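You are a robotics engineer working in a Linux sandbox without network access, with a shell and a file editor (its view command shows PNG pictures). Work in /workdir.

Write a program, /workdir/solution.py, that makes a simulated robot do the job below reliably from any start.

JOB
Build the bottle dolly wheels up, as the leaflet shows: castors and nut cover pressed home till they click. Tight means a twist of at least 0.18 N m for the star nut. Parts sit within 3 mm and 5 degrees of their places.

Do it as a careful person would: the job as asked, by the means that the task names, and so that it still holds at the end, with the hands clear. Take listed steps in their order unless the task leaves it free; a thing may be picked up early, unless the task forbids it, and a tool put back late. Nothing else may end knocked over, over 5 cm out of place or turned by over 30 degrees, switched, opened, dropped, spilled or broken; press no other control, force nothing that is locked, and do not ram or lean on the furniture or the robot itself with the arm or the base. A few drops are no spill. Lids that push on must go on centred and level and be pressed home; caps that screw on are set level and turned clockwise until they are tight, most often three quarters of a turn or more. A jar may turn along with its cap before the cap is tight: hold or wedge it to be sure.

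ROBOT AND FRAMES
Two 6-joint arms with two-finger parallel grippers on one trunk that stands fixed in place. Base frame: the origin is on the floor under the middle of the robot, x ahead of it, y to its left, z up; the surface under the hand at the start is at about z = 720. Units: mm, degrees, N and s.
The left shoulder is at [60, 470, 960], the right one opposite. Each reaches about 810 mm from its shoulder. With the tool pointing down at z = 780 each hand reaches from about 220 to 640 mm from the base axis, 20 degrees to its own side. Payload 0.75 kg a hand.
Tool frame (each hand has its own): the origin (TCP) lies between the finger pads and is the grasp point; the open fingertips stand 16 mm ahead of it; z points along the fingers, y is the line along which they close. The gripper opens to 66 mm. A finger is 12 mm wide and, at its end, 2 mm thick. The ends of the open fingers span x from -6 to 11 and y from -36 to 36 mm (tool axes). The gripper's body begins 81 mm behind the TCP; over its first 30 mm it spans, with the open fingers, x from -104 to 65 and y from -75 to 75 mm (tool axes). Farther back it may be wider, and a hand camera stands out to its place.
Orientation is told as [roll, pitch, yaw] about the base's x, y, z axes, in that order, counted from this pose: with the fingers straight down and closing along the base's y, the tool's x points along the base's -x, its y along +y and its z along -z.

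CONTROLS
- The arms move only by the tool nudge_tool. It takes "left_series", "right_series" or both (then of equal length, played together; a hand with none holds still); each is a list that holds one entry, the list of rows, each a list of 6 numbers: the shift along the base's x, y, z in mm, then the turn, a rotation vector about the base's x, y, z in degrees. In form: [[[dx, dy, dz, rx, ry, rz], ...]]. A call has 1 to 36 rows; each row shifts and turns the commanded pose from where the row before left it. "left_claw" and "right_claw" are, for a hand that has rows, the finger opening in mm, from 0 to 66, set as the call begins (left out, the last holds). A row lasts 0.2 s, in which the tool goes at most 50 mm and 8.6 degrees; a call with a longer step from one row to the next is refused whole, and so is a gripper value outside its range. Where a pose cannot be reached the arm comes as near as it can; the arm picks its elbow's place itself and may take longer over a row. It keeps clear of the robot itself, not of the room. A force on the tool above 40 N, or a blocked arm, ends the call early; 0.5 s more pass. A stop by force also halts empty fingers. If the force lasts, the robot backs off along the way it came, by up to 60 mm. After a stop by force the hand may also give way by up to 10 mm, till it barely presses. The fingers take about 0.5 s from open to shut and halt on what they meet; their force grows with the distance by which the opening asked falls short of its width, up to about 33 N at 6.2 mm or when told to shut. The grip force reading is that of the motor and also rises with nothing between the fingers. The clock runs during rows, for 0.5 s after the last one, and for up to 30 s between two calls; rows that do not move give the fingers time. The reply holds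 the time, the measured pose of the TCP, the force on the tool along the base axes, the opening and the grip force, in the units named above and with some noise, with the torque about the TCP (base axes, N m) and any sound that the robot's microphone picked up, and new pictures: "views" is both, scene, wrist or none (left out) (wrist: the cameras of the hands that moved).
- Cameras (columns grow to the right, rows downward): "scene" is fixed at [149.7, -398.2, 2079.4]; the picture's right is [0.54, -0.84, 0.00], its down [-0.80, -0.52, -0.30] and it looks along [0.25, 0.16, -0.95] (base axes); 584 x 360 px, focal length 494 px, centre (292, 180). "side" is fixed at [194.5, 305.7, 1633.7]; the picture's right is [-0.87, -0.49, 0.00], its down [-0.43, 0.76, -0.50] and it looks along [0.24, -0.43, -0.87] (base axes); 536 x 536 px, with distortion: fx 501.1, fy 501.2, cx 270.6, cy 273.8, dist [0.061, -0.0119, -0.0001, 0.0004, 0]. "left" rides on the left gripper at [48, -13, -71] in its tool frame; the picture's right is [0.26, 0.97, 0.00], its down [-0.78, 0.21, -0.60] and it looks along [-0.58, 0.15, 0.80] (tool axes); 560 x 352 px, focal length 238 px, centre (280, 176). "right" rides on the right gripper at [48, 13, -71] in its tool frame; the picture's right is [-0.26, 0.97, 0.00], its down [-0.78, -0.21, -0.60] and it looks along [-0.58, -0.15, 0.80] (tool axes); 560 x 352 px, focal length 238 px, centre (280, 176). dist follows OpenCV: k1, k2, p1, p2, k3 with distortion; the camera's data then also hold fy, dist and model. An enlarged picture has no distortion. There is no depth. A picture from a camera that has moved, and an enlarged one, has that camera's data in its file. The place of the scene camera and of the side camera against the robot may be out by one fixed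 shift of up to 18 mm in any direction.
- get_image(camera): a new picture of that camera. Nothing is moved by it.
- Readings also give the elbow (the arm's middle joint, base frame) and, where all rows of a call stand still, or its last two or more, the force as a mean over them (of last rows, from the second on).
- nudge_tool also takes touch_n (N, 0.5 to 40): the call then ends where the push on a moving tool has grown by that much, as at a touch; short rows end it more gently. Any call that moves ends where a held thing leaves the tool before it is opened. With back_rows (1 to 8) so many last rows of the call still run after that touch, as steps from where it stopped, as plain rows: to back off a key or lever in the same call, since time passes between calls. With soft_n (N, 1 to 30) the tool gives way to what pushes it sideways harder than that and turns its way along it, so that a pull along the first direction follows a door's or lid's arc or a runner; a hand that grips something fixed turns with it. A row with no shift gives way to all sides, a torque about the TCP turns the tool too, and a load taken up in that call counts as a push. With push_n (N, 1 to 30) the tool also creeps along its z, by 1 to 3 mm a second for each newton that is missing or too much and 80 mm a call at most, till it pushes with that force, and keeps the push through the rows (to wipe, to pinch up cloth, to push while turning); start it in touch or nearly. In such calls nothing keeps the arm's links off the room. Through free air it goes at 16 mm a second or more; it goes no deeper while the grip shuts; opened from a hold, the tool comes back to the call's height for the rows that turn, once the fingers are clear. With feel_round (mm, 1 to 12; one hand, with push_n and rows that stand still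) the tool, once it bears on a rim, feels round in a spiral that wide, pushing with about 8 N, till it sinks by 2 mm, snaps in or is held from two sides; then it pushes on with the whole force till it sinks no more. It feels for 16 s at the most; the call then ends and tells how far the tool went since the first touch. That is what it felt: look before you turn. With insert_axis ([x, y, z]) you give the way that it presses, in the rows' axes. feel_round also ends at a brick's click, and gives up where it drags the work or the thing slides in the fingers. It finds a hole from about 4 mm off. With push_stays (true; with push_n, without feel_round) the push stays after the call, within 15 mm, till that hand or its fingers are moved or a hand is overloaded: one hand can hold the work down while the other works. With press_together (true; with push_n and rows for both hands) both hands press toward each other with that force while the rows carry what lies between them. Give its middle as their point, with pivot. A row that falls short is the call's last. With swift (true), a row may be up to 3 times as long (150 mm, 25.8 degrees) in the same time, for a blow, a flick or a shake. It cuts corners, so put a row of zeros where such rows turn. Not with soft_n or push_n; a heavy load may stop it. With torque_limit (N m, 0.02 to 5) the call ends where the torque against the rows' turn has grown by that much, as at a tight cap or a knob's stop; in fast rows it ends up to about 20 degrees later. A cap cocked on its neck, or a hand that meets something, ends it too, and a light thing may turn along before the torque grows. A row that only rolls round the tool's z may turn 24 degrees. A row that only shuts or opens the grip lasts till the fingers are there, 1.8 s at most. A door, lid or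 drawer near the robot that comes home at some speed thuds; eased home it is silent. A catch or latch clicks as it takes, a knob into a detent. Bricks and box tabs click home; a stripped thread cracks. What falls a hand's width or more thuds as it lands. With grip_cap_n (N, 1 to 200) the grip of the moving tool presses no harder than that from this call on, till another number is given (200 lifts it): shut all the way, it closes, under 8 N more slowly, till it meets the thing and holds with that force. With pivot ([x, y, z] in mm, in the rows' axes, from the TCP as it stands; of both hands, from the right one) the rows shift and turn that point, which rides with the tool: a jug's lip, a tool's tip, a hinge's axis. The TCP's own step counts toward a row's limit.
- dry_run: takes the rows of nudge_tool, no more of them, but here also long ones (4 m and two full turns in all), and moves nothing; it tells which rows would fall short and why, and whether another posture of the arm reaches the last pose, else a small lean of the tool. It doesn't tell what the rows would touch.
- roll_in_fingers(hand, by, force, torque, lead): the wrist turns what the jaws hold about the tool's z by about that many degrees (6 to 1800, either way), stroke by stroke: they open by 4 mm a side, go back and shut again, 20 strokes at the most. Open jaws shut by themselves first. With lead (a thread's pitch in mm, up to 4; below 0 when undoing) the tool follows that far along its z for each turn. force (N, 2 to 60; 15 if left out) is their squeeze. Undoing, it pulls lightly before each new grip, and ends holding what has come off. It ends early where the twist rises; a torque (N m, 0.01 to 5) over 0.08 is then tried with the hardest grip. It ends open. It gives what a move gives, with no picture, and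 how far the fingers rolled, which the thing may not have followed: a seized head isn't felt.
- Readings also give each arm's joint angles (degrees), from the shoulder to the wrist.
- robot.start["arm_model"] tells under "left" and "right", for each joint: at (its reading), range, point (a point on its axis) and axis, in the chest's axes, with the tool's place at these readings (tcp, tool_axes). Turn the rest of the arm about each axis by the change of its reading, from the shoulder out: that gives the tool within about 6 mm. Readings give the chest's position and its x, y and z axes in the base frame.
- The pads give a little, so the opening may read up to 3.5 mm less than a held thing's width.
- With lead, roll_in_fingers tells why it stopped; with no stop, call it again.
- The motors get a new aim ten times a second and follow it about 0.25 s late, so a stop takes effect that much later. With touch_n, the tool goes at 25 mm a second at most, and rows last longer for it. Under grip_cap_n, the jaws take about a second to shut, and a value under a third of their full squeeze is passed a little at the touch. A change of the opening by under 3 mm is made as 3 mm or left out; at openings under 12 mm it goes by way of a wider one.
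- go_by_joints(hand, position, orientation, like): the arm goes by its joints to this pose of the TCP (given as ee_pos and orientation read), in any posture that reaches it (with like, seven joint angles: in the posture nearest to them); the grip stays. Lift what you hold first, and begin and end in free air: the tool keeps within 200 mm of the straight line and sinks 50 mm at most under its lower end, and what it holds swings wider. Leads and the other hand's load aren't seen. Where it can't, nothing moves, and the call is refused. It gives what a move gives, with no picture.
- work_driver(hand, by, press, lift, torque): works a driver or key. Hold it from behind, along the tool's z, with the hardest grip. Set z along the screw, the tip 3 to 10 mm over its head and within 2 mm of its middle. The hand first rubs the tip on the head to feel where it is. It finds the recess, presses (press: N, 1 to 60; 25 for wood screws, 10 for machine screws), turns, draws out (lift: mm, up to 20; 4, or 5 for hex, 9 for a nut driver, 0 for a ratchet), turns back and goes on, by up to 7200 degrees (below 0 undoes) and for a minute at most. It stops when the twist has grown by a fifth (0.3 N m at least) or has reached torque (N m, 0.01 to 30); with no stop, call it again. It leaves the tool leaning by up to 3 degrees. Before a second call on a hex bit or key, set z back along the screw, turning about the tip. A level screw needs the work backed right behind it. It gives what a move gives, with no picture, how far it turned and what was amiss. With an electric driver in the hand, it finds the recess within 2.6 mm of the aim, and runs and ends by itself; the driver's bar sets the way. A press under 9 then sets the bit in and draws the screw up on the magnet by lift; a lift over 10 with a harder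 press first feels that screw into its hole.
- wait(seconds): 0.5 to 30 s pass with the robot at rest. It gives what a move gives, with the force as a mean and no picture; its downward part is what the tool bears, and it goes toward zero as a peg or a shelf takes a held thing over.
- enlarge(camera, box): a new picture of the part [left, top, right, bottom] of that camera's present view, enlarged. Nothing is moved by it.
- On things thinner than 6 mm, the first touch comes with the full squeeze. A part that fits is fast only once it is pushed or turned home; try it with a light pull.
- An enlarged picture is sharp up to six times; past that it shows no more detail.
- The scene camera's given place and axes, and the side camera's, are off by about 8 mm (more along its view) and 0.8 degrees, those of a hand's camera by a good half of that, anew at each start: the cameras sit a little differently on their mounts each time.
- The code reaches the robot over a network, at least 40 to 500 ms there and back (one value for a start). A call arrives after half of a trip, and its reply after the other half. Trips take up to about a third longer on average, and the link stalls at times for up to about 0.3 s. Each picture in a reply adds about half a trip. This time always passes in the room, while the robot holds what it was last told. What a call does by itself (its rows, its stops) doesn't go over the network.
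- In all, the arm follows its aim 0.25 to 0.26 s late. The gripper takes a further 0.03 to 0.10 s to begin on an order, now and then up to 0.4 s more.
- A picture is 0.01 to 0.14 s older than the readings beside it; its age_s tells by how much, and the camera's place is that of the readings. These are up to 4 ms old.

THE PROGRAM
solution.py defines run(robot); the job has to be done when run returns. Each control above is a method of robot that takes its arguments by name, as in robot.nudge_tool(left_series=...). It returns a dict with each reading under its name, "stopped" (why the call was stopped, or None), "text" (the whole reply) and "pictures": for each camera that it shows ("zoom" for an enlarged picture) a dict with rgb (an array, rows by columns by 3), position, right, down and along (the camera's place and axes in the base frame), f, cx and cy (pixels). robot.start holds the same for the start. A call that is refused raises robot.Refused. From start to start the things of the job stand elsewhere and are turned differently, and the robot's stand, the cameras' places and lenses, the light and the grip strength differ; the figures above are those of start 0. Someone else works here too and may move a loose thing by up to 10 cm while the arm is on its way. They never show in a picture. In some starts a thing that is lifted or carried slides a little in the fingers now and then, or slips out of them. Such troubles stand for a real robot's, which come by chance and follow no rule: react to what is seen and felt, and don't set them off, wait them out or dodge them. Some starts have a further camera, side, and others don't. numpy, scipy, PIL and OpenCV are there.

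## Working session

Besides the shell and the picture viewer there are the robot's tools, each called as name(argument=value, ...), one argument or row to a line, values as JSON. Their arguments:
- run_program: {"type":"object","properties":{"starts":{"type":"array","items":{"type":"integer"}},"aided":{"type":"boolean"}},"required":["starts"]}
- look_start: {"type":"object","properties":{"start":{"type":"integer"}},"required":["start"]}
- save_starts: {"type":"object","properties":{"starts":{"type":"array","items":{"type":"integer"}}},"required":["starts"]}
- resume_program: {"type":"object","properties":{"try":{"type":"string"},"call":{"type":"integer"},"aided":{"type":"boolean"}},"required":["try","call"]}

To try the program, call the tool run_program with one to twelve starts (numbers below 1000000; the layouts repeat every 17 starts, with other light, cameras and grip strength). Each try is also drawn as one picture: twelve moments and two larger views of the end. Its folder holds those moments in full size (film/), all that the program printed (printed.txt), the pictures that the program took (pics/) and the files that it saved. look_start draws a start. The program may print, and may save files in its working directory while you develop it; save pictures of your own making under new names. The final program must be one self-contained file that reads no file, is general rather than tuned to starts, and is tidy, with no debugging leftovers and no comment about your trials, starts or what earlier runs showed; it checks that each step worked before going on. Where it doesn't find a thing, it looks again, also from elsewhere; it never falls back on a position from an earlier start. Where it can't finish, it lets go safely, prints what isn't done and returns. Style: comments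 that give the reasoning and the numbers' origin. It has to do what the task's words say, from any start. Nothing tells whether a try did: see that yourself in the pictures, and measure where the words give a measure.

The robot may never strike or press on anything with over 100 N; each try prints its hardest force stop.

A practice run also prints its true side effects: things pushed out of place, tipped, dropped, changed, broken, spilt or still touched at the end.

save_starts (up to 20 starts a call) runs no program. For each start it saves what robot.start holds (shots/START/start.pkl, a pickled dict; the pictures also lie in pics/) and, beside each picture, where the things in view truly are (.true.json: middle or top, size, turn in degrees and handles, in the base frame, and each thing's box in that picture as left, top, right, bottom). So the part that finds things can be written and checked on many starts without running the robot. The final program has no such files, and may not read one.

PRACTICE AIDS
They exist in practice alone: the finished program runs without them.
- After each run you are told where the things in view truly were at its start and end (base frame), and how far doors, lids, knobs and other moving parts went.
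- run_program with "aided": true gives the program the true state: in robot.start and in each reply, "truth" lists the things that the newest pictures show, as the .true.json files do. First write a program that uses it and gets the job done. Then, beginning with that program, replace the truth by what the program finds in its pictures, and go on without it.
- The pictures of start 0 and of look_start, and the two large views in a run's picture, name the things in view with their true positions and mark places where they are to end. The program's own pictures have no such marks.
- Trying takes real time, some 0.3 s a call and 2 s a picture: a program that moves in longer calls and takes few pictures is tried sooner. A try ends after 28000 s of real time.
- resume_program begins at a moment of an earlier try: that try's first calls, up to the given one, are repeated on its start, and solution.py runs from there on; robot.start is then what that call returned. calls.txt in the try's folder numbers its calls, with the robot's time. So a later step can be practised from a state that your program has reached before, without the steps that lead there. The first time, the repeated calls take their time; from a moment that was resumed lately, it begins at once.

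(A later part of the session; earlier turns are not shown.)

```bash
cd /workdir && cat src/i_handle.py src/j_dolly.py
```

```text
# ---------------------------------------------------------------------------------------------
# Picking up and putting down.
# ---------------------------------------------------------------------------------------------

class Grips:
    """Ways to hold a part: the tool's poses in the part's frame and what each costs, with the
    part's width between the fingers and their opening on the way there."""

    def __init__(self, girth, opening, choices):
        self.girth, self.opening = girth, opening
        self.tools, self.costs = (np.array(column) for column in zip(*choices))


def backed(tool, distance):
    return tool @ pose([0, 0, -distance])


def from_above(point, turn, lean=0, roll=0):
    """With lean below 0 the fingers point away from the camera's side."""
    return pose(point, rz(turn) @ ry(lean) @ rx(roll) @ DOWN_AXES)


def by_the_middle(heights, turns, leans):
    """Grips with the fingertips, which stand 16 mm ahead of the tool's point, at the first of these
    heights or, for want of room, at a later one."""
    return [(backed(from_above((0, 0, height + 5 + abs(lean) / 14), turn, lean), 11), (lean / 15) ** 2 + k)
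            for k, height in enumerate(heights) for turn in turns for lean in leans]


BY_STUD = Grips(13, 40, by_the_middle((30,), range(0, 360, 15), range(-40, 41, 8)))
BY_BOSS = Grips(37.4, 56, by_the_middle((6,), range(0, 360, 15), range(-30, 31, 6)))
BY_FLANGE = Grips(45, 62, by_the_middle((2, 5), range(0, 360, 15), range(-42, 43, 6)))
UPRIGHT = Grips(45, 62, by_the_middle((1,), range(0, 360, 5), (0,)))
BY_RIM = Grips(28, 48, by_the_middle((2, 4.5), range(0, 360, 15), range(-36, 37, 6)))
BY_SIDES = Grips(30, 44, [(from_above((x, 0, 23), 180, lean), (lean / 20) ** 2 + (x + 5) / 30)
                          for x in (-5, 7, 20) for lean in range(-30, 11, 5)])
BY_WAIST = Grips(30, 44, [(from_above((0, 0, 23), turn, lean), (lean / 20) ** 2)
                          for turn in (0, 180) for lean in range(-30, 31, 10)])
# Leaning across an arm holds it by its edges, which will do for carrying it.
ANYHOW = Grips(30, 48, [(from_above((x, 0, 23 + 0.3 * abs(roll)), turn, lean, roll),
                         (lean / 25) ** 2 + (roll / 10) ** 2 + abs(x) / 25)
                        for x in (-25, 0, 25) for turn in (0, 180) for lean in range(-40, 41, 10)
                        for roll in range(-30, 31, 6)])
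# The wheel is on the far side from the camera, which would else see nothing of the fork.
BY_EARS = Grips(27.8, 48, [(from_above((4, 0, 43), 0, lean), (lean / 15) ** 2) for lean in range(-25, 26, 5)])
# The gripper leans away from the wheel, if at all, to leave room there for the other hand.
BY_STEM = Grips(11, 32, [(pose((0, 0, 5), rz(around) @ ry(90)) @ backed(from_above((0, 0, 0), turn, side * lean), short),
                          (lean / 20) ** 2 + (short - 5) / 5)
                         for around in range(0, 360, 10) for turn, side in ((0, 1), (180, -1))
                         for lean in (0, 15, 30) for short in (5, 9)])
# Grips that only do for carrying a fallen castor: on the ears, the fork's edges, the wheel and the stem.
ROUGH = [Grips(27.8, 44, [(pose(point, ry(around)) @ backed(from_above((0, 0, 0), turn), short), (short - 5) / 6)
                          for point in ((3, 0, 36), AXLE) for around in range(-135, 136, 15)
                          for turn in (0, 180) for short in (5, 11)]),
         Grips(25.8, 44, [(pose((0.8, 0, 25), rx(side * 90) @ ry(around))
                           @ backed(from_above((0, 0, 0), turn, lean), short), (short - 10) / 6 + (around / 20) ** 2)
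                          for side in (1, -1) for around in (-20, 0, 20) for turn in (90, 270)
                          for lean in range(-45, 46, 15) for short in (10, 16)]),
         Grips(40, 56, [(pose(AXLE, rx(side * 90)) @ backed(from_above((0, 0, 0), turn + aside, lean, roll), short),
                         1 + (short - 10) / 4 + (roll / 15) ** 2 + (aside / 60) ** 2)
                        for side in (1, -1) for turn in (90, 270) for aside in range(-60, 61, 15)
                        for lean in range(-45, 46, 15) for roll in (-12, 0, 12) for short in (10, 14)]),
         Grips(11, 32, [(tool @ pose(axes=ry(lean)), cost) for tool, cost in zip(BY_STEM.tools, BY_STEM.costs)
                        for lean in ()] or [(BY_STEM.tools[0], 0)])][:3]


class Handler(Surveyor):
    def clear_at(self, hand, tool, openings, ignore=(), extra=()):
        """The room for the gripper at a pose and on its way in."""
        obstacles = self.obstacles(hand, ignore) + list(extra)
        return min(self.gap(hand.fingers(backed(tool, back), opening) + hand.body(hand.joints(backed(tool, back))),
                            obstacles, 6) for back, opening in itertools.product((0, 15, 35), openings))

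    def choose(self, hand, thing, grips, targets=None):
        """The best of these grips on a thing, and the best of the targets (poses for the thing)
        with it, as (cost, tool in the thing's frame, target); None if there is none."""
        tools = thing.pose @ grips.tools
        costs = (grips.costs + hand.strain(tools) + hand.strain(backed(tools, 55))
                 + 0.1 * travel_time(hand.joints(tools), hand.q) + (angle_between(tools[:, :3, 2], -UP) / 45) ** 4)
        if targets is not None:
            ends = np.array(targets)[None] @ grips.tools[:, None]
            later = (hand.strain(ends) + hand.strain(shifted(ends, 50 * UP))
                     + 0.1 * travel_time(hand.joints(ends), hand.joints(tools)[:, None]))
            costs = costs + later.min(1)
        best = None
        for k in np.argsort(costs)[:min(150, np.isfinite(costs).sum())]:
            if best and costs[k] > best[0]:
                break
            room = min(self.clear_at(hand, tools[k], [grips.opening]),
                       self.clear_at(hand, tools[k], [grips.girth], [thing]))
            target = None
            if room > 1 and targets is not None:
                usable = np.argsort(later[k])[:min(6, np.isfinite(later[k]).sum())]
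                target = next((targets[j] for j in usable
                               if self.clear_at(hand, ends[k, j], [grips.girth + 12], [thing]) > 1), None)
                room = -1 if target is None else room
            cost = costs[k] + (4 - min(room, 4)) ** 2 / 3
            if room > 1 and (best is None or cost < best[0]):
                best = cost, grips.tools[k], target
        return best

    def reach_for(self, hand, thing, grips, grip):
        """Brings the open fingers round a thing, after a last look at it from just before."""
        skin = place(inv(grip), thing.shape.skin)
        mouth = 20 - skin[(np.abs(skin[:, :2]) < [14, 40]).all(1), 2].min()
        self.go(hand, hand.joints(backed(thing.pose @ grip, max(55, mouth + 10))), 2, grips.opening)
        before = thing.pose
        if not self.locate(hand, thing):
            raise Lost(thing)
        if np.linalg.norm(offset(thing.pose, before, grip[:3, 3]) / [8, 8, 8, 8, 8, 8]) > 1:
            raise Setback(f'the {thing.kind.name} was not where it had been')
        tool = thing.pose @ grip
        hand.check(hand.shift(hand.line_up(tool, tool[:3, 2], mouth, within=1.0)))
        miss = tool[:3, 3] - hand.tool[:3, 3]
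        if np.linalg.norm(miss) > 6:
            hand.shift(-tool[:3, 2] * mouth)
            raise Setback(f'the fingers did not get round the {thing.kind.name}')
        if miss @ tool[:3, 2] > 1:
            hand.check(hand.shift(tool[:3, 2] * (miss @ tool[:3, 2])))

    def close_on(self, hand, thing, grips, grip):
        """The pads draw the part into their middle and square it to them."""
        hold = inv(hand.tool) @ thing.pose
        hand.grip(0)
        if not -5 < hand.width - grips.girth < 6:
            hand.grip(grips.opening)
            hand.shift(-hand.tool[:3, 2] * 40)
            raise Setback(f'the fingers did not get hold of the {thing.kind.name}')
        hold = moved(hold, offset(inv(grip), hold, grip[:3, 3]) * [0, 1, 0, 1, 0, 1], grip[:3, 3])
        hand.load, hand.hold, hand.girth, hand.grips, hand.clicked = thing, hold, hand.width, grips, False

    def measure_hold(self, hand):
        """Finds how the load sits in the fingers, which shift it as they close and may let it slide.
        As it must be there, a lower bar will do: the dark parts show few edges from so near."""
        thing, picture = hand.load, hand.picture(hand.load.surround(6))
        slips = np.vstack([np.eye(6), -np.eye(6)])[::2] * [7, 7, 7, 12, 12, 12]
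        best = Sighting(thing.pose)
        for steps in ([np.zeros(6)], slips):
            guesses = [hand.tool @ moved(hand.hold, step, place(inv(hand.hold), (0, 0, 0))) for step in steps]
            best = max(best, self.examine(picture, thing.shape, guesses, (3, 3, 3, 4, 4, 4), thing, 4),
                       key=lambda sighting: sighting.score - 0.02 * (sighting is not best))
            if convincing(best):
                break
        if convincing(best, bar=0.68):
            thing.pose, hand.hold = best.pose, inv(hand.tool) @ best.pose
        return convincing(best, bar=0.68)

    def grasp(self, hand, things, grips, targets=None):
        """Looks at whichever of the things is the easiest to take to one of the targets, shuts
        the fingers on it, and returns that target."""
        for thing in things[:1] if len(things) == 1 else self.by_ease(hand, things, grips, targets):
            if not self.inspect(hand, thing):
                raise Lost(thing)
            choice = self.choose(hand, thing, grips, targets)
            if choice:
                self.reach_for(hand, thing, grips, choice[1])
                self.close_on(hand, thing, grips, choice[1])
                return choice[2]
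        raise NoGrip(f'the {hand.side} hand finds no grip on the {things[0].kind.name}')

    def by_ease(self, hand, things, grips, targets):
        choices = [(self.choose(hand, thing, grips, targets), thing) for thing in things]
        return [thing for _, thing in sorted((c for c in choices if c[0]), key=lambda c: c[0][0])]

    def lift(self, hand, height=40):
        hand.follow(hand.straight(shifted(hand.tool, height * UP), 8), pace=10, rest=1)
        self.measure_hold(hand)

    def let_go(self, hand, back=45):
        hand.relax()
        opening, hand.load = hand.girth + 16, None
        hand.grip(opening)
        hand.follow(hand.straight(backed(hand.tool, back), 10), pace=15, rest=1)

    def meeting(self, giver, taker, grips):
        """Where the giver should hold its load, and by which of the grips the taker should get it
        there. Both hands point down as far as they can, and keep low in case it falls."""
        turns = Rotation.random(4000, random_state=0).as_matrix()
        easy = np.argsort(grips.costs)[:3]
        pointing = np.array([inv(giver.hold)[:3, 2], grips.tools[easy[0], :3, 2]])
        turns = turns[((turns @ pointing.T)[:, 2] < -0.35).all(1)]
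        places = box(range(270, 480, 50), range(-160, 161, 40), range(810, 980, 40))
        poses = pose(places[:, None], turns).reshape(-1, 4, 4)
        tools = poses @ inv(giver.hold)
        costs = giver.strain(tools) + giver.strain(backed(tools, 45)) + (poses[:, 2, 3] - TABLE) / 120
        poses, tools, costs = (column[np.isfinite(costs)] for column in (poses, tools, costs))
        takes = poses[:, None] @ grips.tools[easy]
        costs = costs[:, None] + grips.costs[easy] + taker.strain(takes) + taker.strain(backed(takes, 70))
        for k, j in zip(*np.unravel_index(np.argsort(costs, None)[:min(200, np.isfinite(costs).sum())], costs.shape)):
            q, after = giver.joints(tools[k]), giver.body(giver.joints(tools[k])) + giver.fingers(tools[k])
            if (self.room(giver, q) >= ROOM and self.room(taker, taker.joints(takes[k, j]), grips.opening) >= ROOM
                    and self.clear_at(taker, takes[k, j], [grips.opening, grips.girth], [giver.load], after) > 2):
                return q, grips.tools[easy[j]]
        raise Setback('the hands cannot meet')

    def hand_over(self, giver, grips):
        taker, thing = self.other(giver), giver.load
        self.park(taker)
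        posture, grip = self.meeting(giver, taker, grips)
        self.go(giver, posture, 2)
        # The arms may disagree by some mm up here, so the taker goes by its own looks.
        self.go(taker, taker.joints(backed(thing.pose @ grip, 75)), 2, grips.opening)
        if not self.locate(taker, thing):
            giver.grip(0)
            giver.check(True)
            raise Setback(f'the {thing.kind.name} is not to be seen in the {giver.side} hand')
        self.reach_for(taker, thing, grips, grip)
        self.close_on(taker, thing, grips, grip)
        giver.load = None
        self.let_go(giver)
        self.park(giver)

    def put_down(self, hand, target):
        """Sets the load on the table or a tray."""
        self.go(hand, hand.joints(shifted(target, 30 * UP) @ inv(hand.hold)))
        hand.check(hand.shift(hand.line_up(shifted(target, -3 * UP) @ inv(hand.hold), -UP, 9, within=2.0), pace=3))
        thing = hand.load
        self.let_go(hand)
        thing.pose = pose([*thing.pose[:2, 3], target[2, 3]], target[:3, :3])


# ---------------------------------------------------------------------------------------------
# The dolly as far as it is built: where it stands, and bringing parts to their seats on it.
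# ---------------------------------------------------------------------------------------------

class Seat:
    """A place for a part: its pose on the member that bears it, and the point of the part that has
    to find the way in. That point first touches at the height mouth above its place; it is known
    to be in when it is lower than entered and less than slack aside."""

    def __init__(self, kind, bearer, at, mouth, entered, slack=4.0, point=(0, 0, 0)):
        self.kind, self.bearer, self.at, self.point = kind, bearer, at, np.array(point)
        self.mouth, self.entered, self.slack = mouth, entered, slack
        self.part, self.clicked = None, False


class Builder(Handler):
    def __init__(self, robot):
        super().__init__(robot)
        self.hub = Thing(HUB, pose())
        self.members = [self.hub]  # with poses in the dolly's frame

    @property
    def dolly(self):
        return next(thing for thing in self.things if thing.kind.name in ('hub', 'dolly'))

    def mounted(self, kind):
        return [member for member in self.members if member.kind is kind]

    def target(self, seat, like=None):
        """A seat's pose; for a part that may be turned anyhow, with the turn of like."""
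        where = self.dolly.pose @ seat.bearer.pose @ seat.at
        return where if like is None or seat.kind.repeats == 1 else nearest_turn(where, like, 0)

    def rebuild(self):
        dolly = self.dolly
        dolly.kind = assembly([(member.kind, member.pose) for member in self.members])
        dolly.shape = dolly.kind.shape

    def misfit(self, thing, seat):
        """The shift and turn by which a part is off a seat."""
        return offset(thing.pose, self.target(seat, thing.pose), seat.point)

    def engaged(self, thing, seat):
        off = self.misfit(thing, seat)
        return np.linalg.norm(off[:2]) < seat.slack and -4 < off[2] < seat.entered and np.linalg.norm(off[3:5]) < 15

    def seated(self, thing, seat):
        """The task allows 3 mm and 5 degrees; some of that is left for the error of the look."""
        off = offset(thing.pose, self.target(seat, thing.pose), thing.shape.centre)
        return np.linalg.norm(off[:3]) < 2.4 and np.linalg.norm(off[3:]) < 4

    def track(self, hand, seat):
        """Refits the dolly in a picture of a seat's surroundings, and then by itself the member
        that bears the seat, as each has some play. Returns the dolly's sighting. The end of one
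        arm is enough to follow a dolly that has stayed put, but not one that has turned."""
        dolly, reach = self.dolly, 50 + seat.kind.shape.radius
        picture = hand.picture(place(self.target(seat), seat.point) + box((-reach, reach), (-reach, reach), (0,)))
        picture = picture.behind(self.in_the_way(picture, dolly.centre, dolly.shape.radius, dolly))
        level = pose([*dolly.pose[:2, 3], TABLE], rz(heading(dolly.pose[:3, 0])))
        whole = fit(picture, dolly.shape, dolly.pose, (3, 3, 1, 0.1, 0.1, 0.4), level, 2.5)
        # Pressing may have shifted it by some mm, and screwing turned it.
        steps = [(*shift, 0, 0, 0, 0) for radius in (4, 9) for shift in circle(radius, step=180 / radius + 15)[1:]]
        steps += [(0, 0, 0, 0, 0, turn) for turn in (-4, 4, -9, 9, -15, 15)]
        for step in steps:
            if whole.weakest > 0.6 or whole.seen < GLIMPSE / 2:
                break
            spread = (6, 6, 1, 0.1, 0.1, 1.5 + abs(step[5]))
            sighting = fit(picture, dolly.shape, moved(dolly.pose, np.array(step), np.zeros(3)), spread, level, 3.5)
            whole = max(whole, sighting, key=lambda s: s.score * (s.seen > whole.seen / 2))
        if convincing(whole, GLIMPSE):
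            dolly.pose = whole.pose
            self.refit(picture, seat.bearer)
        return whole

    def sight(self, hand, seat):
        """Brings the dolly's pose up to date, however far it has moved within the picture."""
        return (convincing(self.track(hand, seat), GLIMPSE)
                or self.locate(hand, self.dolly) and convincing(self.track(hand, seat), GLIMPSE))

    def refit(self, picture, member):
        frame = self.dolly.pose
        view = picture.behind([(m.shape, frame @ m.pose) for m in self.members if m is not member])
        sighting = fit(view, member.shape, frame @ member.pose, (1.5, 1.5, 0.02, 0.02, 0.02, 1), capture=2.5)
        if convincing(sighting):
            member.pose = inv(frame) @ sighting.pose

    def best_spot(self):
        """Where to build: the right hand must reach the middle upright, to press and turn there;
        the dolly must be free to turn; and the nearer to the left hand the better."""
        hub = self.dolly.pose[:3, 3]
        spots = box(np.arange(250, 620, 5), np.arange(-220, 150, 5), (TABLE,))
        # The table's edge is not seen, but it is no farther off than the trays' near corners.
        edge = min(place(t.pose, t.shape.hull)[:, 0].min() for t in self.all(TRAY) + self.all(RACK))
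        room = np.min([cKDTree(place(t.pose, t.shape.skin)[:, :2]).query(spots[:, :2])[0]
                       for t in self.things if t not in (self.dolly, self.left.load, self.right.load)], 0) - DOLLY_RADIUS
        right, left = (np.linalg.norm((spots - SHOULDERS[side])[:, :2], axis=1) for side in ('right', 'left'))
        front = max(edge - 10, 235) + ARM_RADIUS + SOCKET_X
        shortfalls = [30 - room, right - 555, front - spots[:, 0], spots[:, 0] - max(hub[0], front) - 10]
        return spots[np.argmin(left + sum(np.maximum(s, 0) ** 2 for s in shortfalls) / 4)]

    def slide(self, hand, goal):
        """With the fingers on the dolly, slides and turns it on the table. They bear down a little,
        so as not to lift an arm off its peg."""
        dolly = self.dolly
        start, grip = dolly.pose, inv(dolly.pose) @ hand.tool
        change = offset(goal, start, np.zeros(3)) * [1, 1, 0, 0, 0, 1]
        count = int(max(np.linalg.norm(change[:3]) / 10, abs(change[5]) / 5)) + 1
        hand.follow([hand.joints(shifted(moved(start, change * k / count, np.zeros(3)), -2 * UP) @ grip)
                     for k in range(1, count + 1)], pace=12, rest=1)
        dolly.pose = moved(start, offset(hand.tool @ inv(grip), start, np.zeros(3)) * [1, 1, 0, 0, 0, 1], np.zeros(3))

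    def vantages(self, hand, seat, tool):
        """Postures near a tool pose from which the camera sees a seat past the load."""
        bearer = self.dolly.pose @ seat.bearer.pose
        marks = place(bearer, thinned(seat.bearer.shape.points, 150))
        weights = 1 / (30 + np.linalg.norm(marks - place(self.target(seat), seat.point), axis=1))
        options = []
        for radius, angle, height in itertools.product((35, 60, 85, 115), range(0, 360, 30), (0, 30, 60)):
            there = shifted(tool, rz(angle) @ [radius, 0, height])
            if np.isfinite(hand.strain(there)):
                view = View(hand.lens, there @ hand.mount, hand.fingers(there) + [(hand.load.shape, there @ hand.hold)])
                seen = np.average(view.shows(marks), weights=weights)
                options.append(((radius + height) / 600 - seen + 0.2 * hand.strain(there), hand.joints(there)))
        return (q for _, q in sorted(options, key=lambda option: option[0]) if self.room(hand, q) > 8)

    def take_aim(self, hand, seat, target):
        """Looks at the seat from beside it, and at the load."""
        over = shifted(target, (seat.mouth + 30) * UP) @ inv(hand.hold)
        for q in itertools.islice(self.vantages(hand, seat, over), 0, 9, 4):
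            self.go(hand, q, 2)
            held = self.measure_hold(hand)
            if self.sight(hand, seat) and held:
                return
        raise Lost(self.dolly) if held else Setback(f'the {seat.kind.name} is not to be seen in the fingers')

    def hover(self, hand, seat, target, aside):
        """Brings the load 3 mm over its seat's mouth, and aside of it by so much outward from the
        shoulder and to the left. Looks from there correct the aim. Returns the step down to the mouth."""
        outward = unit((target[:3, 3] - SHOULDERS[hand.side]) * [1, 1, 0])
        bias = aside[0] * outward + aside[1] * np.cross(UP, outward)
        for _ in range(3):
            mouth = shifted(self.target(seat, target), seat.mouth * UP + bias) @ inv(hand.hold)
            if np.linalg.norm(mouth[:3, 3] - hand.tool[:3, 3]) > 30:
                self.go(hand, hand.joints(shifted(mouth, 25 * UP)))
            step = hand.line_up(mouth, -UP, 3, place(hand.hold, seat.point))
            self.measure_hold(hand)
            sighting = self.track(hand, seat)
            if sighting.seen > 0.14 and not convincing(sighting, GLIMPSE):
                self.lift(hand, 25)
                raise Lost(self.dolly)
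            off = self.misfit(hand.load, seat)[:3] - bias
            if np.linalg.norm(off[:2] - outward[:2] * (off @ outward) / 2) < 0.8:
                break
        return unit(step) * max(off[2] - seat.mouth, 0)

    def enter(self, hand, seat, target, aside):
        """Lowers the load a little way into its seat, and returns whether it went in. The load may
        tip in the fingers instead, so a look has to tell how far it has got."""
        for step in (self.hover(hand, seat, target, aside) - (seat.mouth - seat.entered + 3.5) * UP, -3 * UP):
            hand.check(hand.shift(step, pace=2.5))
            if self.misfit(hand.load, seat)[2] > seat.entered + 1.8:
                break
            self.measure_hold(hand)
            self.track(hand, seat)
            if self.engaged(hand.load, seat):
                return True
        self.lift(hand, 12)
        return False

    def insert(self, hand, seat, target, short=0.5):
        """Gets the load into the mouth of its seat. A hand that is held up slides away from its
        shoulder as its aim sinks on; so it starts a little short."""
        for attempt, aside in enumerate(((0, 0), (0, 0), (-0.5, 1), (-0.5, -1), (1.5, 0), (-1.5, 0), (0, 2), (0, -2))):
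            if self.engaged(hand.load, seat):
                return
            if attempt % 4 == 0:
                self.take_aim(hand, seat, target)
            self.enter(hand, seat, target, np.subtract(aside, (short, 0)))
        if not self.engaged(hand.load, seat):
            raise Setback(f'the {seat.kind.name} would not go onto its seat')

    def lower(self, hand, seat):
        hand.check(hand.shift(-UP * (self.misfit(hand.load, seat)[2] + 2), pace=4))

    def bear_on(self, hand, seat, grip):
        """With the tool at this pose in its frame, presses a part down ever harder till it clicks,
        or till the fingers have slid past it. About three quarters of the push arrive."""
        for push in range(16, 53, 6):
            part = hand.tool @ inv(grip)
            target = self.target(seat, part)
            height = offset(part, target, seat.point)[2]
            if hand.clicked or height < -2 or not hand.press([shifted(target, height * UP) @ grip], push):
                break
        seat.clicked = hand.clicked

    def confirm(self, hand, thing, seat):
        """Checks by a look that a part that was let go sits on its seat, and counts it in."""
        thing.pose = self.target(seat, thing.pose)
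        for fresh_view in (False, True):
            if fresh_view:
                self.view(hand, thing.centre, 110, hand.q)
            if self.locate(hand, thing) and self.sight(hand, seat) and self.seated(thing, seat):
                where = self.target(seat, thing.pose)
                where = moved(where, offset(thing.pose, where, seat.point) * [0.5, 0.5, 0, 0, 0, 1], seat.point)
                seat.part = Thing(thing.kind, inv(self.dolly.pose) @ where)
                self.things.remove(thing)
                self.members.append(seat.part)
                return self.rebuild()
        raise Lost(thing)
```

```bash
cd /workdir && cat src/k_job.py dev/hooks.py dev/build.py dev/lg.sh
```

```text
# ---------------------------------------------------------------------------------------------
# The job, in the leaflet's order. Each step starts from whatever state it finds, so that it can
# simply be called again after a setback.
# ---------------------------------------------------------------------------------------------

PARTS = {ARM: 5, PLATE: 1, NUT: 1, COVER: 1, CASTOR: 5}
PITCH = 2.5  # of the stud's thread, as measured
TIGHT = 0.27  # N m: half as much again as the task asks, for the error of the reading


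class Job(Builder):
    def __init__(self, robot):
        super().__init__(robot)
        # An arm enters between the hub's wedges, whose tops are 21.4 above the slot's floor. The nut
        # sinks by only 1.5 before its thread holds it up, so it has to be well centred instead.
        self.seats = [Seat(ARM, self.hub, pose(axes=rz(72 * k)) @ pose([ARM_RADIUS, 0, 0]), 21.4, 17.2,
                           point=(-46.2, 0, 5.2)) for k in range(5)]
        self.seats += [Seat(PLATE, self.hub, pose(DECK * UP), 24, 19.8),
                       Seat(NUT, self.hub, pose((DECK + 15) * UP), 9, 10, slack=1.7)]
        self.relay = None
        self.vacated = []  # places in the tray that arms have left

    def free(self, kind):
        return [seat for seat in self.seats if seat.kind is kind and not seat.part]

    def take_stock(self, near=()):
        """Finds whatever is not yet known, or has been lost near these squares."""
        self.search(RACK, 1, [(430, -380, 170)])
        self.search(TRAY, 1, [(430, 230, 170)])
        rack, tray = self.all(RACK)[0], self.all(TRAY)[0]
        for kind, count in PARTS.items():
            if kind is CASTOR:  # fallen castors have rolled round the block
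                likely = [(*place(rack.pose, (x, y, 0))[:2], 115) for x in (160, -60) for y in (110, -110)]
            else:
                likely = [(*(tray if kind is ARM else rack).centre[:2], 140)]
            self.search(kind, count - len(self.mounted(kind)), list(near) or likely)
        # The leaflet stands behind the castor tray and whatever lay beyond it.
        if not near:
            far = max(place(inv(rack.pose) @ t.pose, t.shape.hull)[:, 0].max() for t in [rack] + self.all(CASTOR))
            self.wall, self.floor = rack.pose @ pose([far + 12, 60, 0]), TABLE

    def find_again(self, thing):
        """Finds a thing that was dropped or moved. Someone else moves a thing by 10 cm at the most."""
        near = [(*thing.centre[:2], 130)]
        if thing is self.dolly:
            others = [t for t in self.things if t is not thing]
            self.things = list(others)
            try:
                self.search(thing.kind, 1, near)
                thing.pose = thing.kind.nearest_twin(self.things[-1].pose, thing.pose)
            finally:
                self.things = others + [thing]
            return
        hand = min((h for h in (self.left, self.right) if not h.load), key=lambda h: np.linalg.norm(h.tool[:3, 3] - thing.centre))
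        for seat in self.free(thing.kind):  # it may have fallen onto its seat
            if np.linalg.norm(self.misfit(thing, seat)[:2]) < 12:
                thing.pose = self.target(seat, thing.pose)
                if self.inspect(hand, thing, thorough=True):
                    return
        self.things.remove(thing)
        self.take_stock(near)

    def site_hub(self):
        hand, hub, spot = self.right, self.dolly, self.best_spot()
        if not hand.load and np.linalg.norm(spot - hub.pose[:3, 3]) < 12:
            return
        targets = [pose(spot, rz(heading(hub.pose[:3, 0]) + turn)) for turn in range(-60, 61, 15)]
        if not hand.load:
            self.park(self.left)
            self.grasp(hand, [hub], BY_STUD, targets)
            self.lift(hand, 25)
        self.put_down(hand, min(targets, key=lambda target: hand.strain(target @ inv(hand.hold))))
        if not self.inspect(hand, hub):
            raise Lost(hub)

    def bearing(self, hand, seat):
        """How far round the dolly a seat is from facing a hand's shoulder."""
        centre = self.dolly.pose[:3, 3]
        return wrap(heading(self.target(seat)[:3, 3] - centre) - heading(SHOULDERS[hand.side] - centre))

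    def effort(self, hand, seat, grips, frame):
        """How strained a hand is at a seat when the dolly has the pose frame: with its load, or
        else with the best of these grips."""
        tools, costs = (inv(hand.hold)[None], 0) if hand.load else (grips.tools, grips.costs)
        turns = (0,) if seat.kind.repeats == 1 else np.arange(0, 360, 30)
        ends = frame @ seat.bearer.pose @ seat.at @ pose(axes=rz(turns))[:, None] @ tools
        return np.min(hand.strain(ends) + hand.strain(shifted(ends, 50 * UP)) + costs)

    def swing_dolly(self, turn):
        """Takes the dolly by an arm, slides it to its best spot and turns it by up to this much."""
        dolly = self.dolly
        grips = Grips(30, 44, [(arm.pose @ tool, cost) for arm in self.mounted(ARM)
                               for tool, cost in zip(BY_WAIST.tools, BY_WAIST.costs)])
        for most in (108, 72, 36):
            goal = pose(self.best_spot(), rz(np.clip(turn, -most, most)) @ dolly.pose[:3, :3])
            choices = [(self.choose(hand, dolly, grips, [goal]), hand) for hand in (self.left, self.right) if not hand.load]
            for _, hand in sorted((c for c in choices if c[0]), key=lambda c: c[0][0]):
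                self.park(self.other(hand))
                self.grasp(hand, [dolly], grips, [goal])
                hand.load = None
                self.slide(hand, goal)
                self.let_go(hand)
                if not self.inspect(hand, dolly):
                    raise Lost(dolly)
                return
        raise Setback('the dolly cannot be turned')

    def offer(self, hand, kind, grips):
        """The free seat that a hand can best fill; the dolly is moved if there is none."""
        seats = self.free(kind)
        for seat in seats:
            if any(self.engaged(thing, seat) for thing in self.all(kind)):
                return seat
        for _ in range(5):
            efforts = [self.effort(hand, seat, grips, self.dolly.pose) for seat in seats]
            if min(efforts) < 2:
                return seats[np.argmin(efforts + np.abs([self.bearing(hand, seat) for seat in seats]) / 1000)]
            if not self.mounted(ARM):
                self.site_hub()
                continue
            spot, axes = self.best_spot(), self.dolly.pose[:3, :3]
            self.swing_dolly(min(range(-180, 180, 6), key=lambda turn: abs(turn) / 150 + min(
                self.effort(hand, seat, grips, pose(spot, rz(turn) @ axes)) for seat in seats)))
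        raise Setback(f'no seat for the {kind.name} is in reach')

    def fetch(self, hand, seat, grips, things=None):
        """Gets a part for a seat into the fingers. One that is part way onto its seat is taken
        where it is."""
        if not hand.load:
            self.park(self.other(hand))
            things = [t for t in self.all(seat.kind) if self.engaged(t, seat)] or things or self.all(seat.kind)
            turns = (0,) if seat.kind.repeats == 1 else range(0, 360, 30)
            self.grasp(hand, things, grips, [self.target(seat) @ pose(axes=rz(turn)) for turn in turns])
            if not self.engaged(hand.load, seat):
                self.vacated += [hand.load.pose] * (seat.kind is ARM)
                self.lift(hand)

    def bring_nearer(self, hand):
        """Moves an arm that is too far off for a proper grip to a place that another has left."""
        if not hand.load:
            places = [p for p in self.vacated if self.vacant(ARM.shape, p)]
            if not places:
                raise Setback('no arm is in reach')
            self.relay = self.grasp(hand, self.all(ARM), ANYHOW, places[:2])
            self.lift(hand)
        self.put_down(hand, self.relay)

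    def lay_arm(self):
        """Lays an arm on its peg, and with it turns the hub so that the next slot is in reach."""
        hand = self.left
        if hand.load and hand.grips is ANYHOW:
            self.bring_nearer(hand)
        seat = self.offer(hand, ARM, BY_SIDES)
        try:
            self.fetch(hand, seat, BY_SIDES)
        except NoGrip:
            self.bring_nearer(hand)
            self.fetch(hand, seat, BY_SIDES)
        arm = hand.load
        self.insert(hand, seat, self.target(seat), short=1.5)
        self.lower(hand, seat)
        turns = [self.bearing(hand, other) for other in self.free(ARM) if other is not seat]
        turn = min(turns, key=abs) if turns else 0
        self.slide(hand, pose(self.best_spot(), rz(np.clip(turn, -36, 36) - turn) @ self.dolly.pose[:3, :3]))
        self.let_go(hand)
        self.confirm(hand, arm, seat)
        self.seats.append(Seat(CASTOR, seat.part, pose([SOCKET_X, 0, DECK - STEM]), STEM, STEM - 4.5))

    def lay_plate(self):
        hand = self.right
        seat = self.offer(hand, PLATE, BY_BOSS)
        self.fetch(hand, seat, BY_BOSS)
        plate = hand.load
        self.insert(hand, seat, self.handiest(hand, seat))
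        self.lower(hand, seat)
        self.let_go(hand)
        self.confirm(hand, plate, seat)

    def twist(self, hand, seat, span, push):
        """Turns the held nut clockwise by up to span, and returns whether it got tight. The hand
        bears down, so that friction holds the dolly; that gives some 0.5 N m before the dolly turns
        along, and so spares the thread. A nut that runs free reads up to 0.15 N m, the wrist's friction."""
        axis, tool, angle, torques = self.target(seat)[:3, 3], hand.tool, 0, [0.15]
        while angle < span:
            excess = torques[-1] - min(np.median(torques), 0.2)
            angles = np.linspace(angle, min(angle + (12 if excess > 0.12 else 40), span), 6)
            path = [shifted(turned(tool, -a * UP, axis), -PITCH * a / 360 * UP) for a in angles]
            hand.check(hand.press(path, push + 8 * (excess > 0.12), pace=20))
            angle, torques = angles[-1], torques + [hand.moment[2]]
            if min(torques[-2:]) - min(np.median(torques), 0.2) > TIGHT:
                return True
        return False

    def screw_nut(self):
        hand, (nut,) = self.right, self.all(NUT)
        seat = self.offer(hand, NUT, UPRIGHT)
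        if not self.engaged(nut, seat):
            # A nut that lay near the robot is held aslant. Its thread is only started that way.
            self.fetch(hand, seat, BY_FLANGE)
            self.insert(hand, seat, self.handiest(hand, seat, -140))
            self.twist(hand, seat, 60, 9)
        for _ in range(7):  # it takes three turns, and the wrist makes nearly one at a time
            if hand.load:
                self.let_go(hand, 25)
            rolls = hand.joints(nut.pose @ UPRIGHT.tools)[:, 5]
            wound_back = Grips(UPRIGHT.girth, UPRIGHT.opening, zip(UPRIGHT.tools, np.abs(rolls + 155) / 20))
            self.grasp(hand, [nut], wound_back)
            self.measure_hold(hand)
            if not self.sight(hand, seat) or np.linalg.norm(self.misfit(nut, seat)[:2]) > 4:
                raise Setback('the star nut is not on the stud')
            if self.twist(hand, seat, 160 - hand.q[5], 16):
                self.let_go(hand)
                self.confirm(hand, nut, seat)
                self.seats.append(Seat(COVER, seat.part, pose(14.5 * UP), 6.5, 4.3, slack=2.5))
                return
        raise Setback('the star nut does not get tight')

    def snap_in(self, hand, seat, grips, things=None):
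        """Puts a part on its seat and presses it home."""
        if not seat.clicked:
            self.fetch(hand, seat, grips, things)
            self.insert(hand, seat, self.handiest(hand, seat))
            self.bear_on(hand, seat, inv(hand.hold))
            self.let_go(hand)
        part = min(self.all(seat.kind), key=lambda thing: np.linalg.norm(self.misfit(thing, seat)[:3]))
        if not seat.clicked:
            raise Setback(f'the {part.kind.name} does not click')
        self.confirm(hand, part, seat)

    def fit_cover(self):
        self.snap_in(self.right, self.offer(self.right, COVER, UPRIGHT), BY_RIM)

    def next_castor(self):
        """The castor that is the least trouble, the hand that picks it up, and its grips. One that
        lies can only be taken by its stem, and must then be passed to the other hand."""
        options = []
        for hand, castor in itertools.product((self.left, self.right), self.all(CASTOR)):
            begun = [seat for seat in self.free(CASTOR) if self.engaged(castor, seat)]
            for grips, fitter, trouble in ((BY_EARS, hand, 0), (BY_STEM, self.other(hand), 6)):
                choice = self.choose(hand, castor, grips)
                if choice:
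                    effort = min(self.effort(fitter, seat, BY_EARS, self.dolly.pose) for seat in self.free(CASTOR))
                    options.append((choice[0] + trouble + 8 * (effort >= 2) - 100 * len(begun), castor, hand, grips))
        if not options:
            raise NoGrip('no castor can be gripped as it lies')
        return min(options, key=lambda option: option[0])[1:]

    def fit_castor(self):
        holder = next((hand for hand in (self.left, self.right) if hand.load), None)
        castor, hand, grips = (holder.load, holder, holder.grips) if holder else self.next_castor()
        fitter = hand if grips is BY_EARS else self.other(hand)
        seat = self.offer(fitter, CASTOR, BY_EARS)
        if grips is BY_STEM:
            if not hand.load:
                self.park(fitter)
                self.grasp(hand, [castor], BY_STEM)
                self.lift(hand)
            self.hand_over(hand, BY_EARS)
        self.snap_in(fitter, seat, BY_EARS, [castor])

    def handiest(self, hand, seat, roll=0):
        """A seat's pose; for a round part, turned so that the wrist is nearest to a roll."""
        targets = self.target(seat) @ pose(axes=rz((0,) if seat.kind.repeats == 1 else np.arange(0, 360, 5)))
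        tools = targets @ inv(hand.hold)
        return targets[np.argmin(hand.strain(tools) + np.abs(hand.joints(tools)[:, 5] - roll) / 100)]

    def persist(self, step, *arguments):
        """Tries a step till it works, finding again whatever gets lost on the way."""
        lost = []
        for attempts_left in range(5, -1, -1):
            try:
                while lost:
                    self.find_again(lost[-1])
                    lost.pop()
                return step(*arguments)
            except Setback as setback:
                if not attempts_left:
                    raise
                if isinstance(setback, Lost) and setback.thing not in lost:
                    lost.append(setback.thing)


# ======================= dev hooks =======================
import pickle,time,os,sys
np.set_printoptions(linewidth=200,suppress=True,precision=2)
_LOG=open('dev.log','w'); _S=dict(n=0,t=0,pic=0,truth=None,keep=[])
def L(*a): print('[%d %.0f]'%(_S['n'],_S['t']),*a,file=_LOG,flush=True)
_print=print
def P(*a): _print(*a); L(*a)
class Spy:
    def __init__(s,robot): s._r=robot; s.start=robot.start; s.Refused=robot.Refused
    def __getattr__(s,name):
        f=getattr(s._r,name)
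        def g(**kw):
            r=f(**kw); _S['n']+=1; _S['t']=r.get('t',_S['t']); _S['last']=r
            _S['z']=_S.get('z',0)+(name=='enlarge')
            for l in r.get('text','').split('\n'):
                if name not in('enlarge','get_image') and not l.startswith(('left','right','t:','chest')) and l.strip(): L('TEXT',l[:200])
            if name not in('enlarge','get_image'):
                side='left' if 'left_series' in kw or kw.get('hand')=='left' else 'right'
                extra={k:v for k,v in kw.items() if not k.endswith('series')}
                rows=np.array(kw.get(side+'_series',[[[0]*6]])[0])
                L('  ',name[:5],side[0],len(rows),rows.sum(0).round(1),extra or '','->',r.get(side+'_ee_pos'),'F',r.get(side+'_wrist_force'),'M',r.get(side+'_moment'),'w',r.get(side+'_grip_width'),r.get('stopped') or '')
            return r
        return g
def draw(pic,shape,T,col=(255,0,0),im=None):
    if im is None: im=pic.rgb.copy()
    i=shape.visible_edges(place(inv(T),pic.pose[:3,3])); Q=place(T,shape.points[i])
    for u,ok in zip(pic.project(Q),pic.shows(Q)):
        if abs(u).max()<5000 and ok: cv2.circle(im,tuple(np.round(u*16).astype(int)),9,col,-1,cv2.LINE_AA,4)
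    return im
def shot(pic,shape,s,tag):
    os.makedirs('fits',exist_ok=True); _S['pic']+=1
    im=draw(pic,shape,s.pose); txt='%d %s e%.2f w%.2f c%.2f s%.2f'%(_S['n'],tag,s.edges,s.weakest,s.colour,s.seen)
    cv2.putText(im,txt,(4,22),0,0.75,(0,0,0),4);cv2.putText(im,txt,(4,22),0,0.75,(255,255,0),2)
    cv2.imwrite('fits/%03d_%s.jpg'%(_S['pic'],tag.replace(' ','_')),im[...,::-1])
    L('fit#%d'%_S['pic'],tag,'e%.2f w%.2f c%.2f s%.2f'%(s.edges,s.weakest,s.colour,s.seen),place(s.pose,shape.centre).round(1),'yaw %.1f tilt %.1f'%(heading(s.pose[:3,0]),angle_between(s.pose[:3,2],UP)),'px/mm %.1f'%pic.scale(place(s.pose,shape.centre)))
KINDS={k.name:k for k in list(globals().values()) if isinstance(k,Kind)}
def _name(shape): return next((k.name.split()[-1] for k in KINDS.values() if k.shape is shape),'dolly')
_ex=Lookout.examine
def _examine(self,picture,shape,*a,**k):
    s=_ex(self,picture,shape,*a,**k); shot(picture,shape,s,_name(shape)); return s
Lookout.examine=_examine
_pi=Picture.__init__
def _pinit(self,data,camera,blockers=()):
    _pi(self,data,camera,blockers); self.call=_S['n']
    with open('cams.pkl','ab') as f: pickle.dump((_S['n'],_S.get('z',0),camera,[(FINGERS.index(s),w) for s,w in blockers if s in FINGERS]),f)
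Picture.__init__=_pinit
_ca=Calibration.add
def _cadd(self,*a):
    _ca(self,*a)
    if len(self.reads)>=9: L('cal',self.guess,'sd',np.sqrt(np.diag(self.covariance)),'misfit %.2f'%self.misfit)
Calibration.add=_cadd
class _Pk(pickle.Pickler):
    def persistent_id(s,o):
        if isinstance(o,Spy): return 'robot'
        if isinstance(o,Kind) and o.name in KINDS: return 'K'+o.name
        if isinstance(o,Shape): return next(('S'+k.name for k in KINDS.values() if k.shape is o),None)
        if isinstance(o,type) and o.__name__ in globals() and globals()[o.__name__] is o and o.__module__==Spy.__module__: return 'C'+o.__name__
def checkpoint(job,tag):
    with open('ck_%d.pkl'%_S['n'],'wb') as f: _Pk(f).dump((job,{k:_S[k] for k in('n','t','pic')}))
    L('CHECKPOINT',tag,_S['n'])
def restore(robot,path):
    class U(pickle.Unpickler):
        def persistent_load(s,i): return robot if i=='robot' else KINDS[i[1:]] if i[0]=='K' else KINDS[i[1:]].shape if i[0]=='S' else globals()[i[1:]]
    job,st=U(open(path,'rb')).load(); _S.update(st)
    if not hasattr(job,'lens'): job.lens=dict(robot.start['pictures']['scene']) if 'scene' in robot.start.get('pictures',{}) else pickle.load(open('/workdir/shots/%s/start.pkl'%path.split('start')[1].split('/')[0],'rb'))['pictures']['scene']
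    for s in job.seats:
        if not hasattr(s,'entered'): s.entered,s.slack=(s.mouth+1,1.7) if s.kind is NUT else (s.mouth-4.2,4)
        if not hasattr(s,'clicked'):
            s.clicked=False
            if s.kind is COVER: s.entered,s.slack=4.3,2.5
    for h in(job.left,job.right):
        if not hasattr(h,'clicked'): h.clicked=False
    if not hasattr(job.right,'bias'):
        for m in job.members: m.pose=pose([*m.pose[:2,3],27*(m.kind is PLATE)],rz(heading(m.pose[:3,0])))
        job.rebuild() if len(job.members)>1 else None
    for h in(job.left,job.right):
        if not hasattr(h,'bias'):
            d=h.given_mount[:3,3]-LENSES[h.side]; h.bias=camera_pose(h.lens)[:3,:3]@h.given_mount[:3,:3].T@d
            h.given_mount=shifted(h.given_mount,-d); h.mount=shifted(h.mount,-d)
            if h.load: h.hold=shifted(h.hold,-d)
        if h.side+'_ee_pos' in robot.start: h.take(robot.start)
    return job
def truth(robot):
    return robot.get_image(camera='scene').get('truth') or []
_tk=Builder.track
def _track(self,hand,seat):
    global fit
    f=fit
    got=[]
    def g(view,shape,*a,**k):
        s=f(view,shape,*a,**k); got.append((view,shape,s)); return s
    fit=g
    try: r=_tk(self,hand,seat)
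    finally: fit=f
    for k,(view,shape,s) in enumerate(got):
        if s is r or k==len(got)-1 and shape is not got[0][1]: shot(view,shape,s,'t_'+_name(shape)+('%d'%len(got) if len(got)>2 and s is r else ''))
    if hand.load and hand.load.kind is seat.kind: L('mis',self.misfit(hand.load,seat))
    return r
Builder.track=_track
def tr(robot,*names):
    for t in truth(robot):
        if any(n in t['name'] for n in names): L('TRUE',*[v for k,v in t.items() if k not in('box','size')])
_se=Builder.seated
def _seated(self,thing,seat):
    r=_se(self,thing,seat); L('SEATED',thing.kind.name,r,offset(thing.pose,self.target(seat,thing.pose),thing.shape.centre)); return r
Builder.seated=_seated
_en=Builder.enter
def _enter(self,hand,seat,target,aside):
    l=self.lift; got=[]
    def lf(*a): got.append(self.misfit(hand.load,seat)); l(*a)
    self.lift=lf
    try: r=_en(self,hand,seat,target,aside)
    finally: del self.lift
    L('ENTER',seat.kind.name,aside,r,got[0] if got else self.misfit(hand.load,seat)); return r
Builder.enter=_enter
_si=Setback.__init__
def _sinit(self,*a): _si(self,*a); L('SETBACK',*a)
Setback.__init__=_sinit
def trace(cls,*names):
    for n in names:
        def w(f,n=n):
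            def g(self,*a,**k):
                L('>',n,*[x.side if isinstance(x,Hand) else x.kind.name for x in a if isinstance(x,(Hand,Thing,Seat))]); r=f(self,*a,**k)
                if isinstance(r,(bool,np.bool_)): L('<',n,r)
                return r
            return g
        setattr(cls,n,w(getattr(cls,n)))
trace(Job,'grasp','take_aim','slide','let_go','put_down','confirm','find_again','swing_dolly','bring_nearer','hand_over','bear_on')
_st=Hand.line_up
def _settle(self,tool,way,d,point=(0,0,0),*a,**k):
    r=_st(self,tool,way,d,point,*a,**k); L('lined up',offset(tool,self.tool,np.array(point,float)),'step',r); return r
Hand.line_up=_settle
_sh=Hand.shift
def _shift(self,*a,**k):
    t=self.tool; r=_sh(self,*a,**k); L('shifted',offset(self.tool,t,np.zeros(3))); return r
Hand.shift=_shift
def step(b,f,*a):
    t0=time.time(); c0=time.process_time(); b.persist(f,*a); L('STEP',f.__name__,'%.0fs cpu %.0fs'%(time.time()-t0,time.process_time()-c0)); checkpoint(b,f.__name__)
import sys,glob
src=''.join(open(f).read() for f in sorted(glob.glob('/workdir/src/*.py')))
for f in sys.argv[1:]: src+=open(f if '/' in f else f'/workdir/dev/{f}.py').read()
open('/workdir/solution.py','w').write(src); compile(src,'solution.py','exec'); print(src.count('\n'),'lines')
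#!/bin/bash
# lg.sh RUNPREFIX FROM TO [exclude-regex]
d=$(ls -d /workdir/runs/$1* | tail -1)
awk -F'[][ ]' -v a=${2:-0} -v b=${3:-99999} '$2>=a && $2<=b' $d/dev.log | sed 's/  */ /g; s/ px\/mm.*//; s/^\[\([0-9]*\) [0-9]*\]/\1/; s/nudge \(. [0-9]*\) \[[^]]*\]/\1/' | grep -Ev "${4:-shifted|t_hub|^[0-9]* . 7 }" | cut -c1-${W:-130}
```

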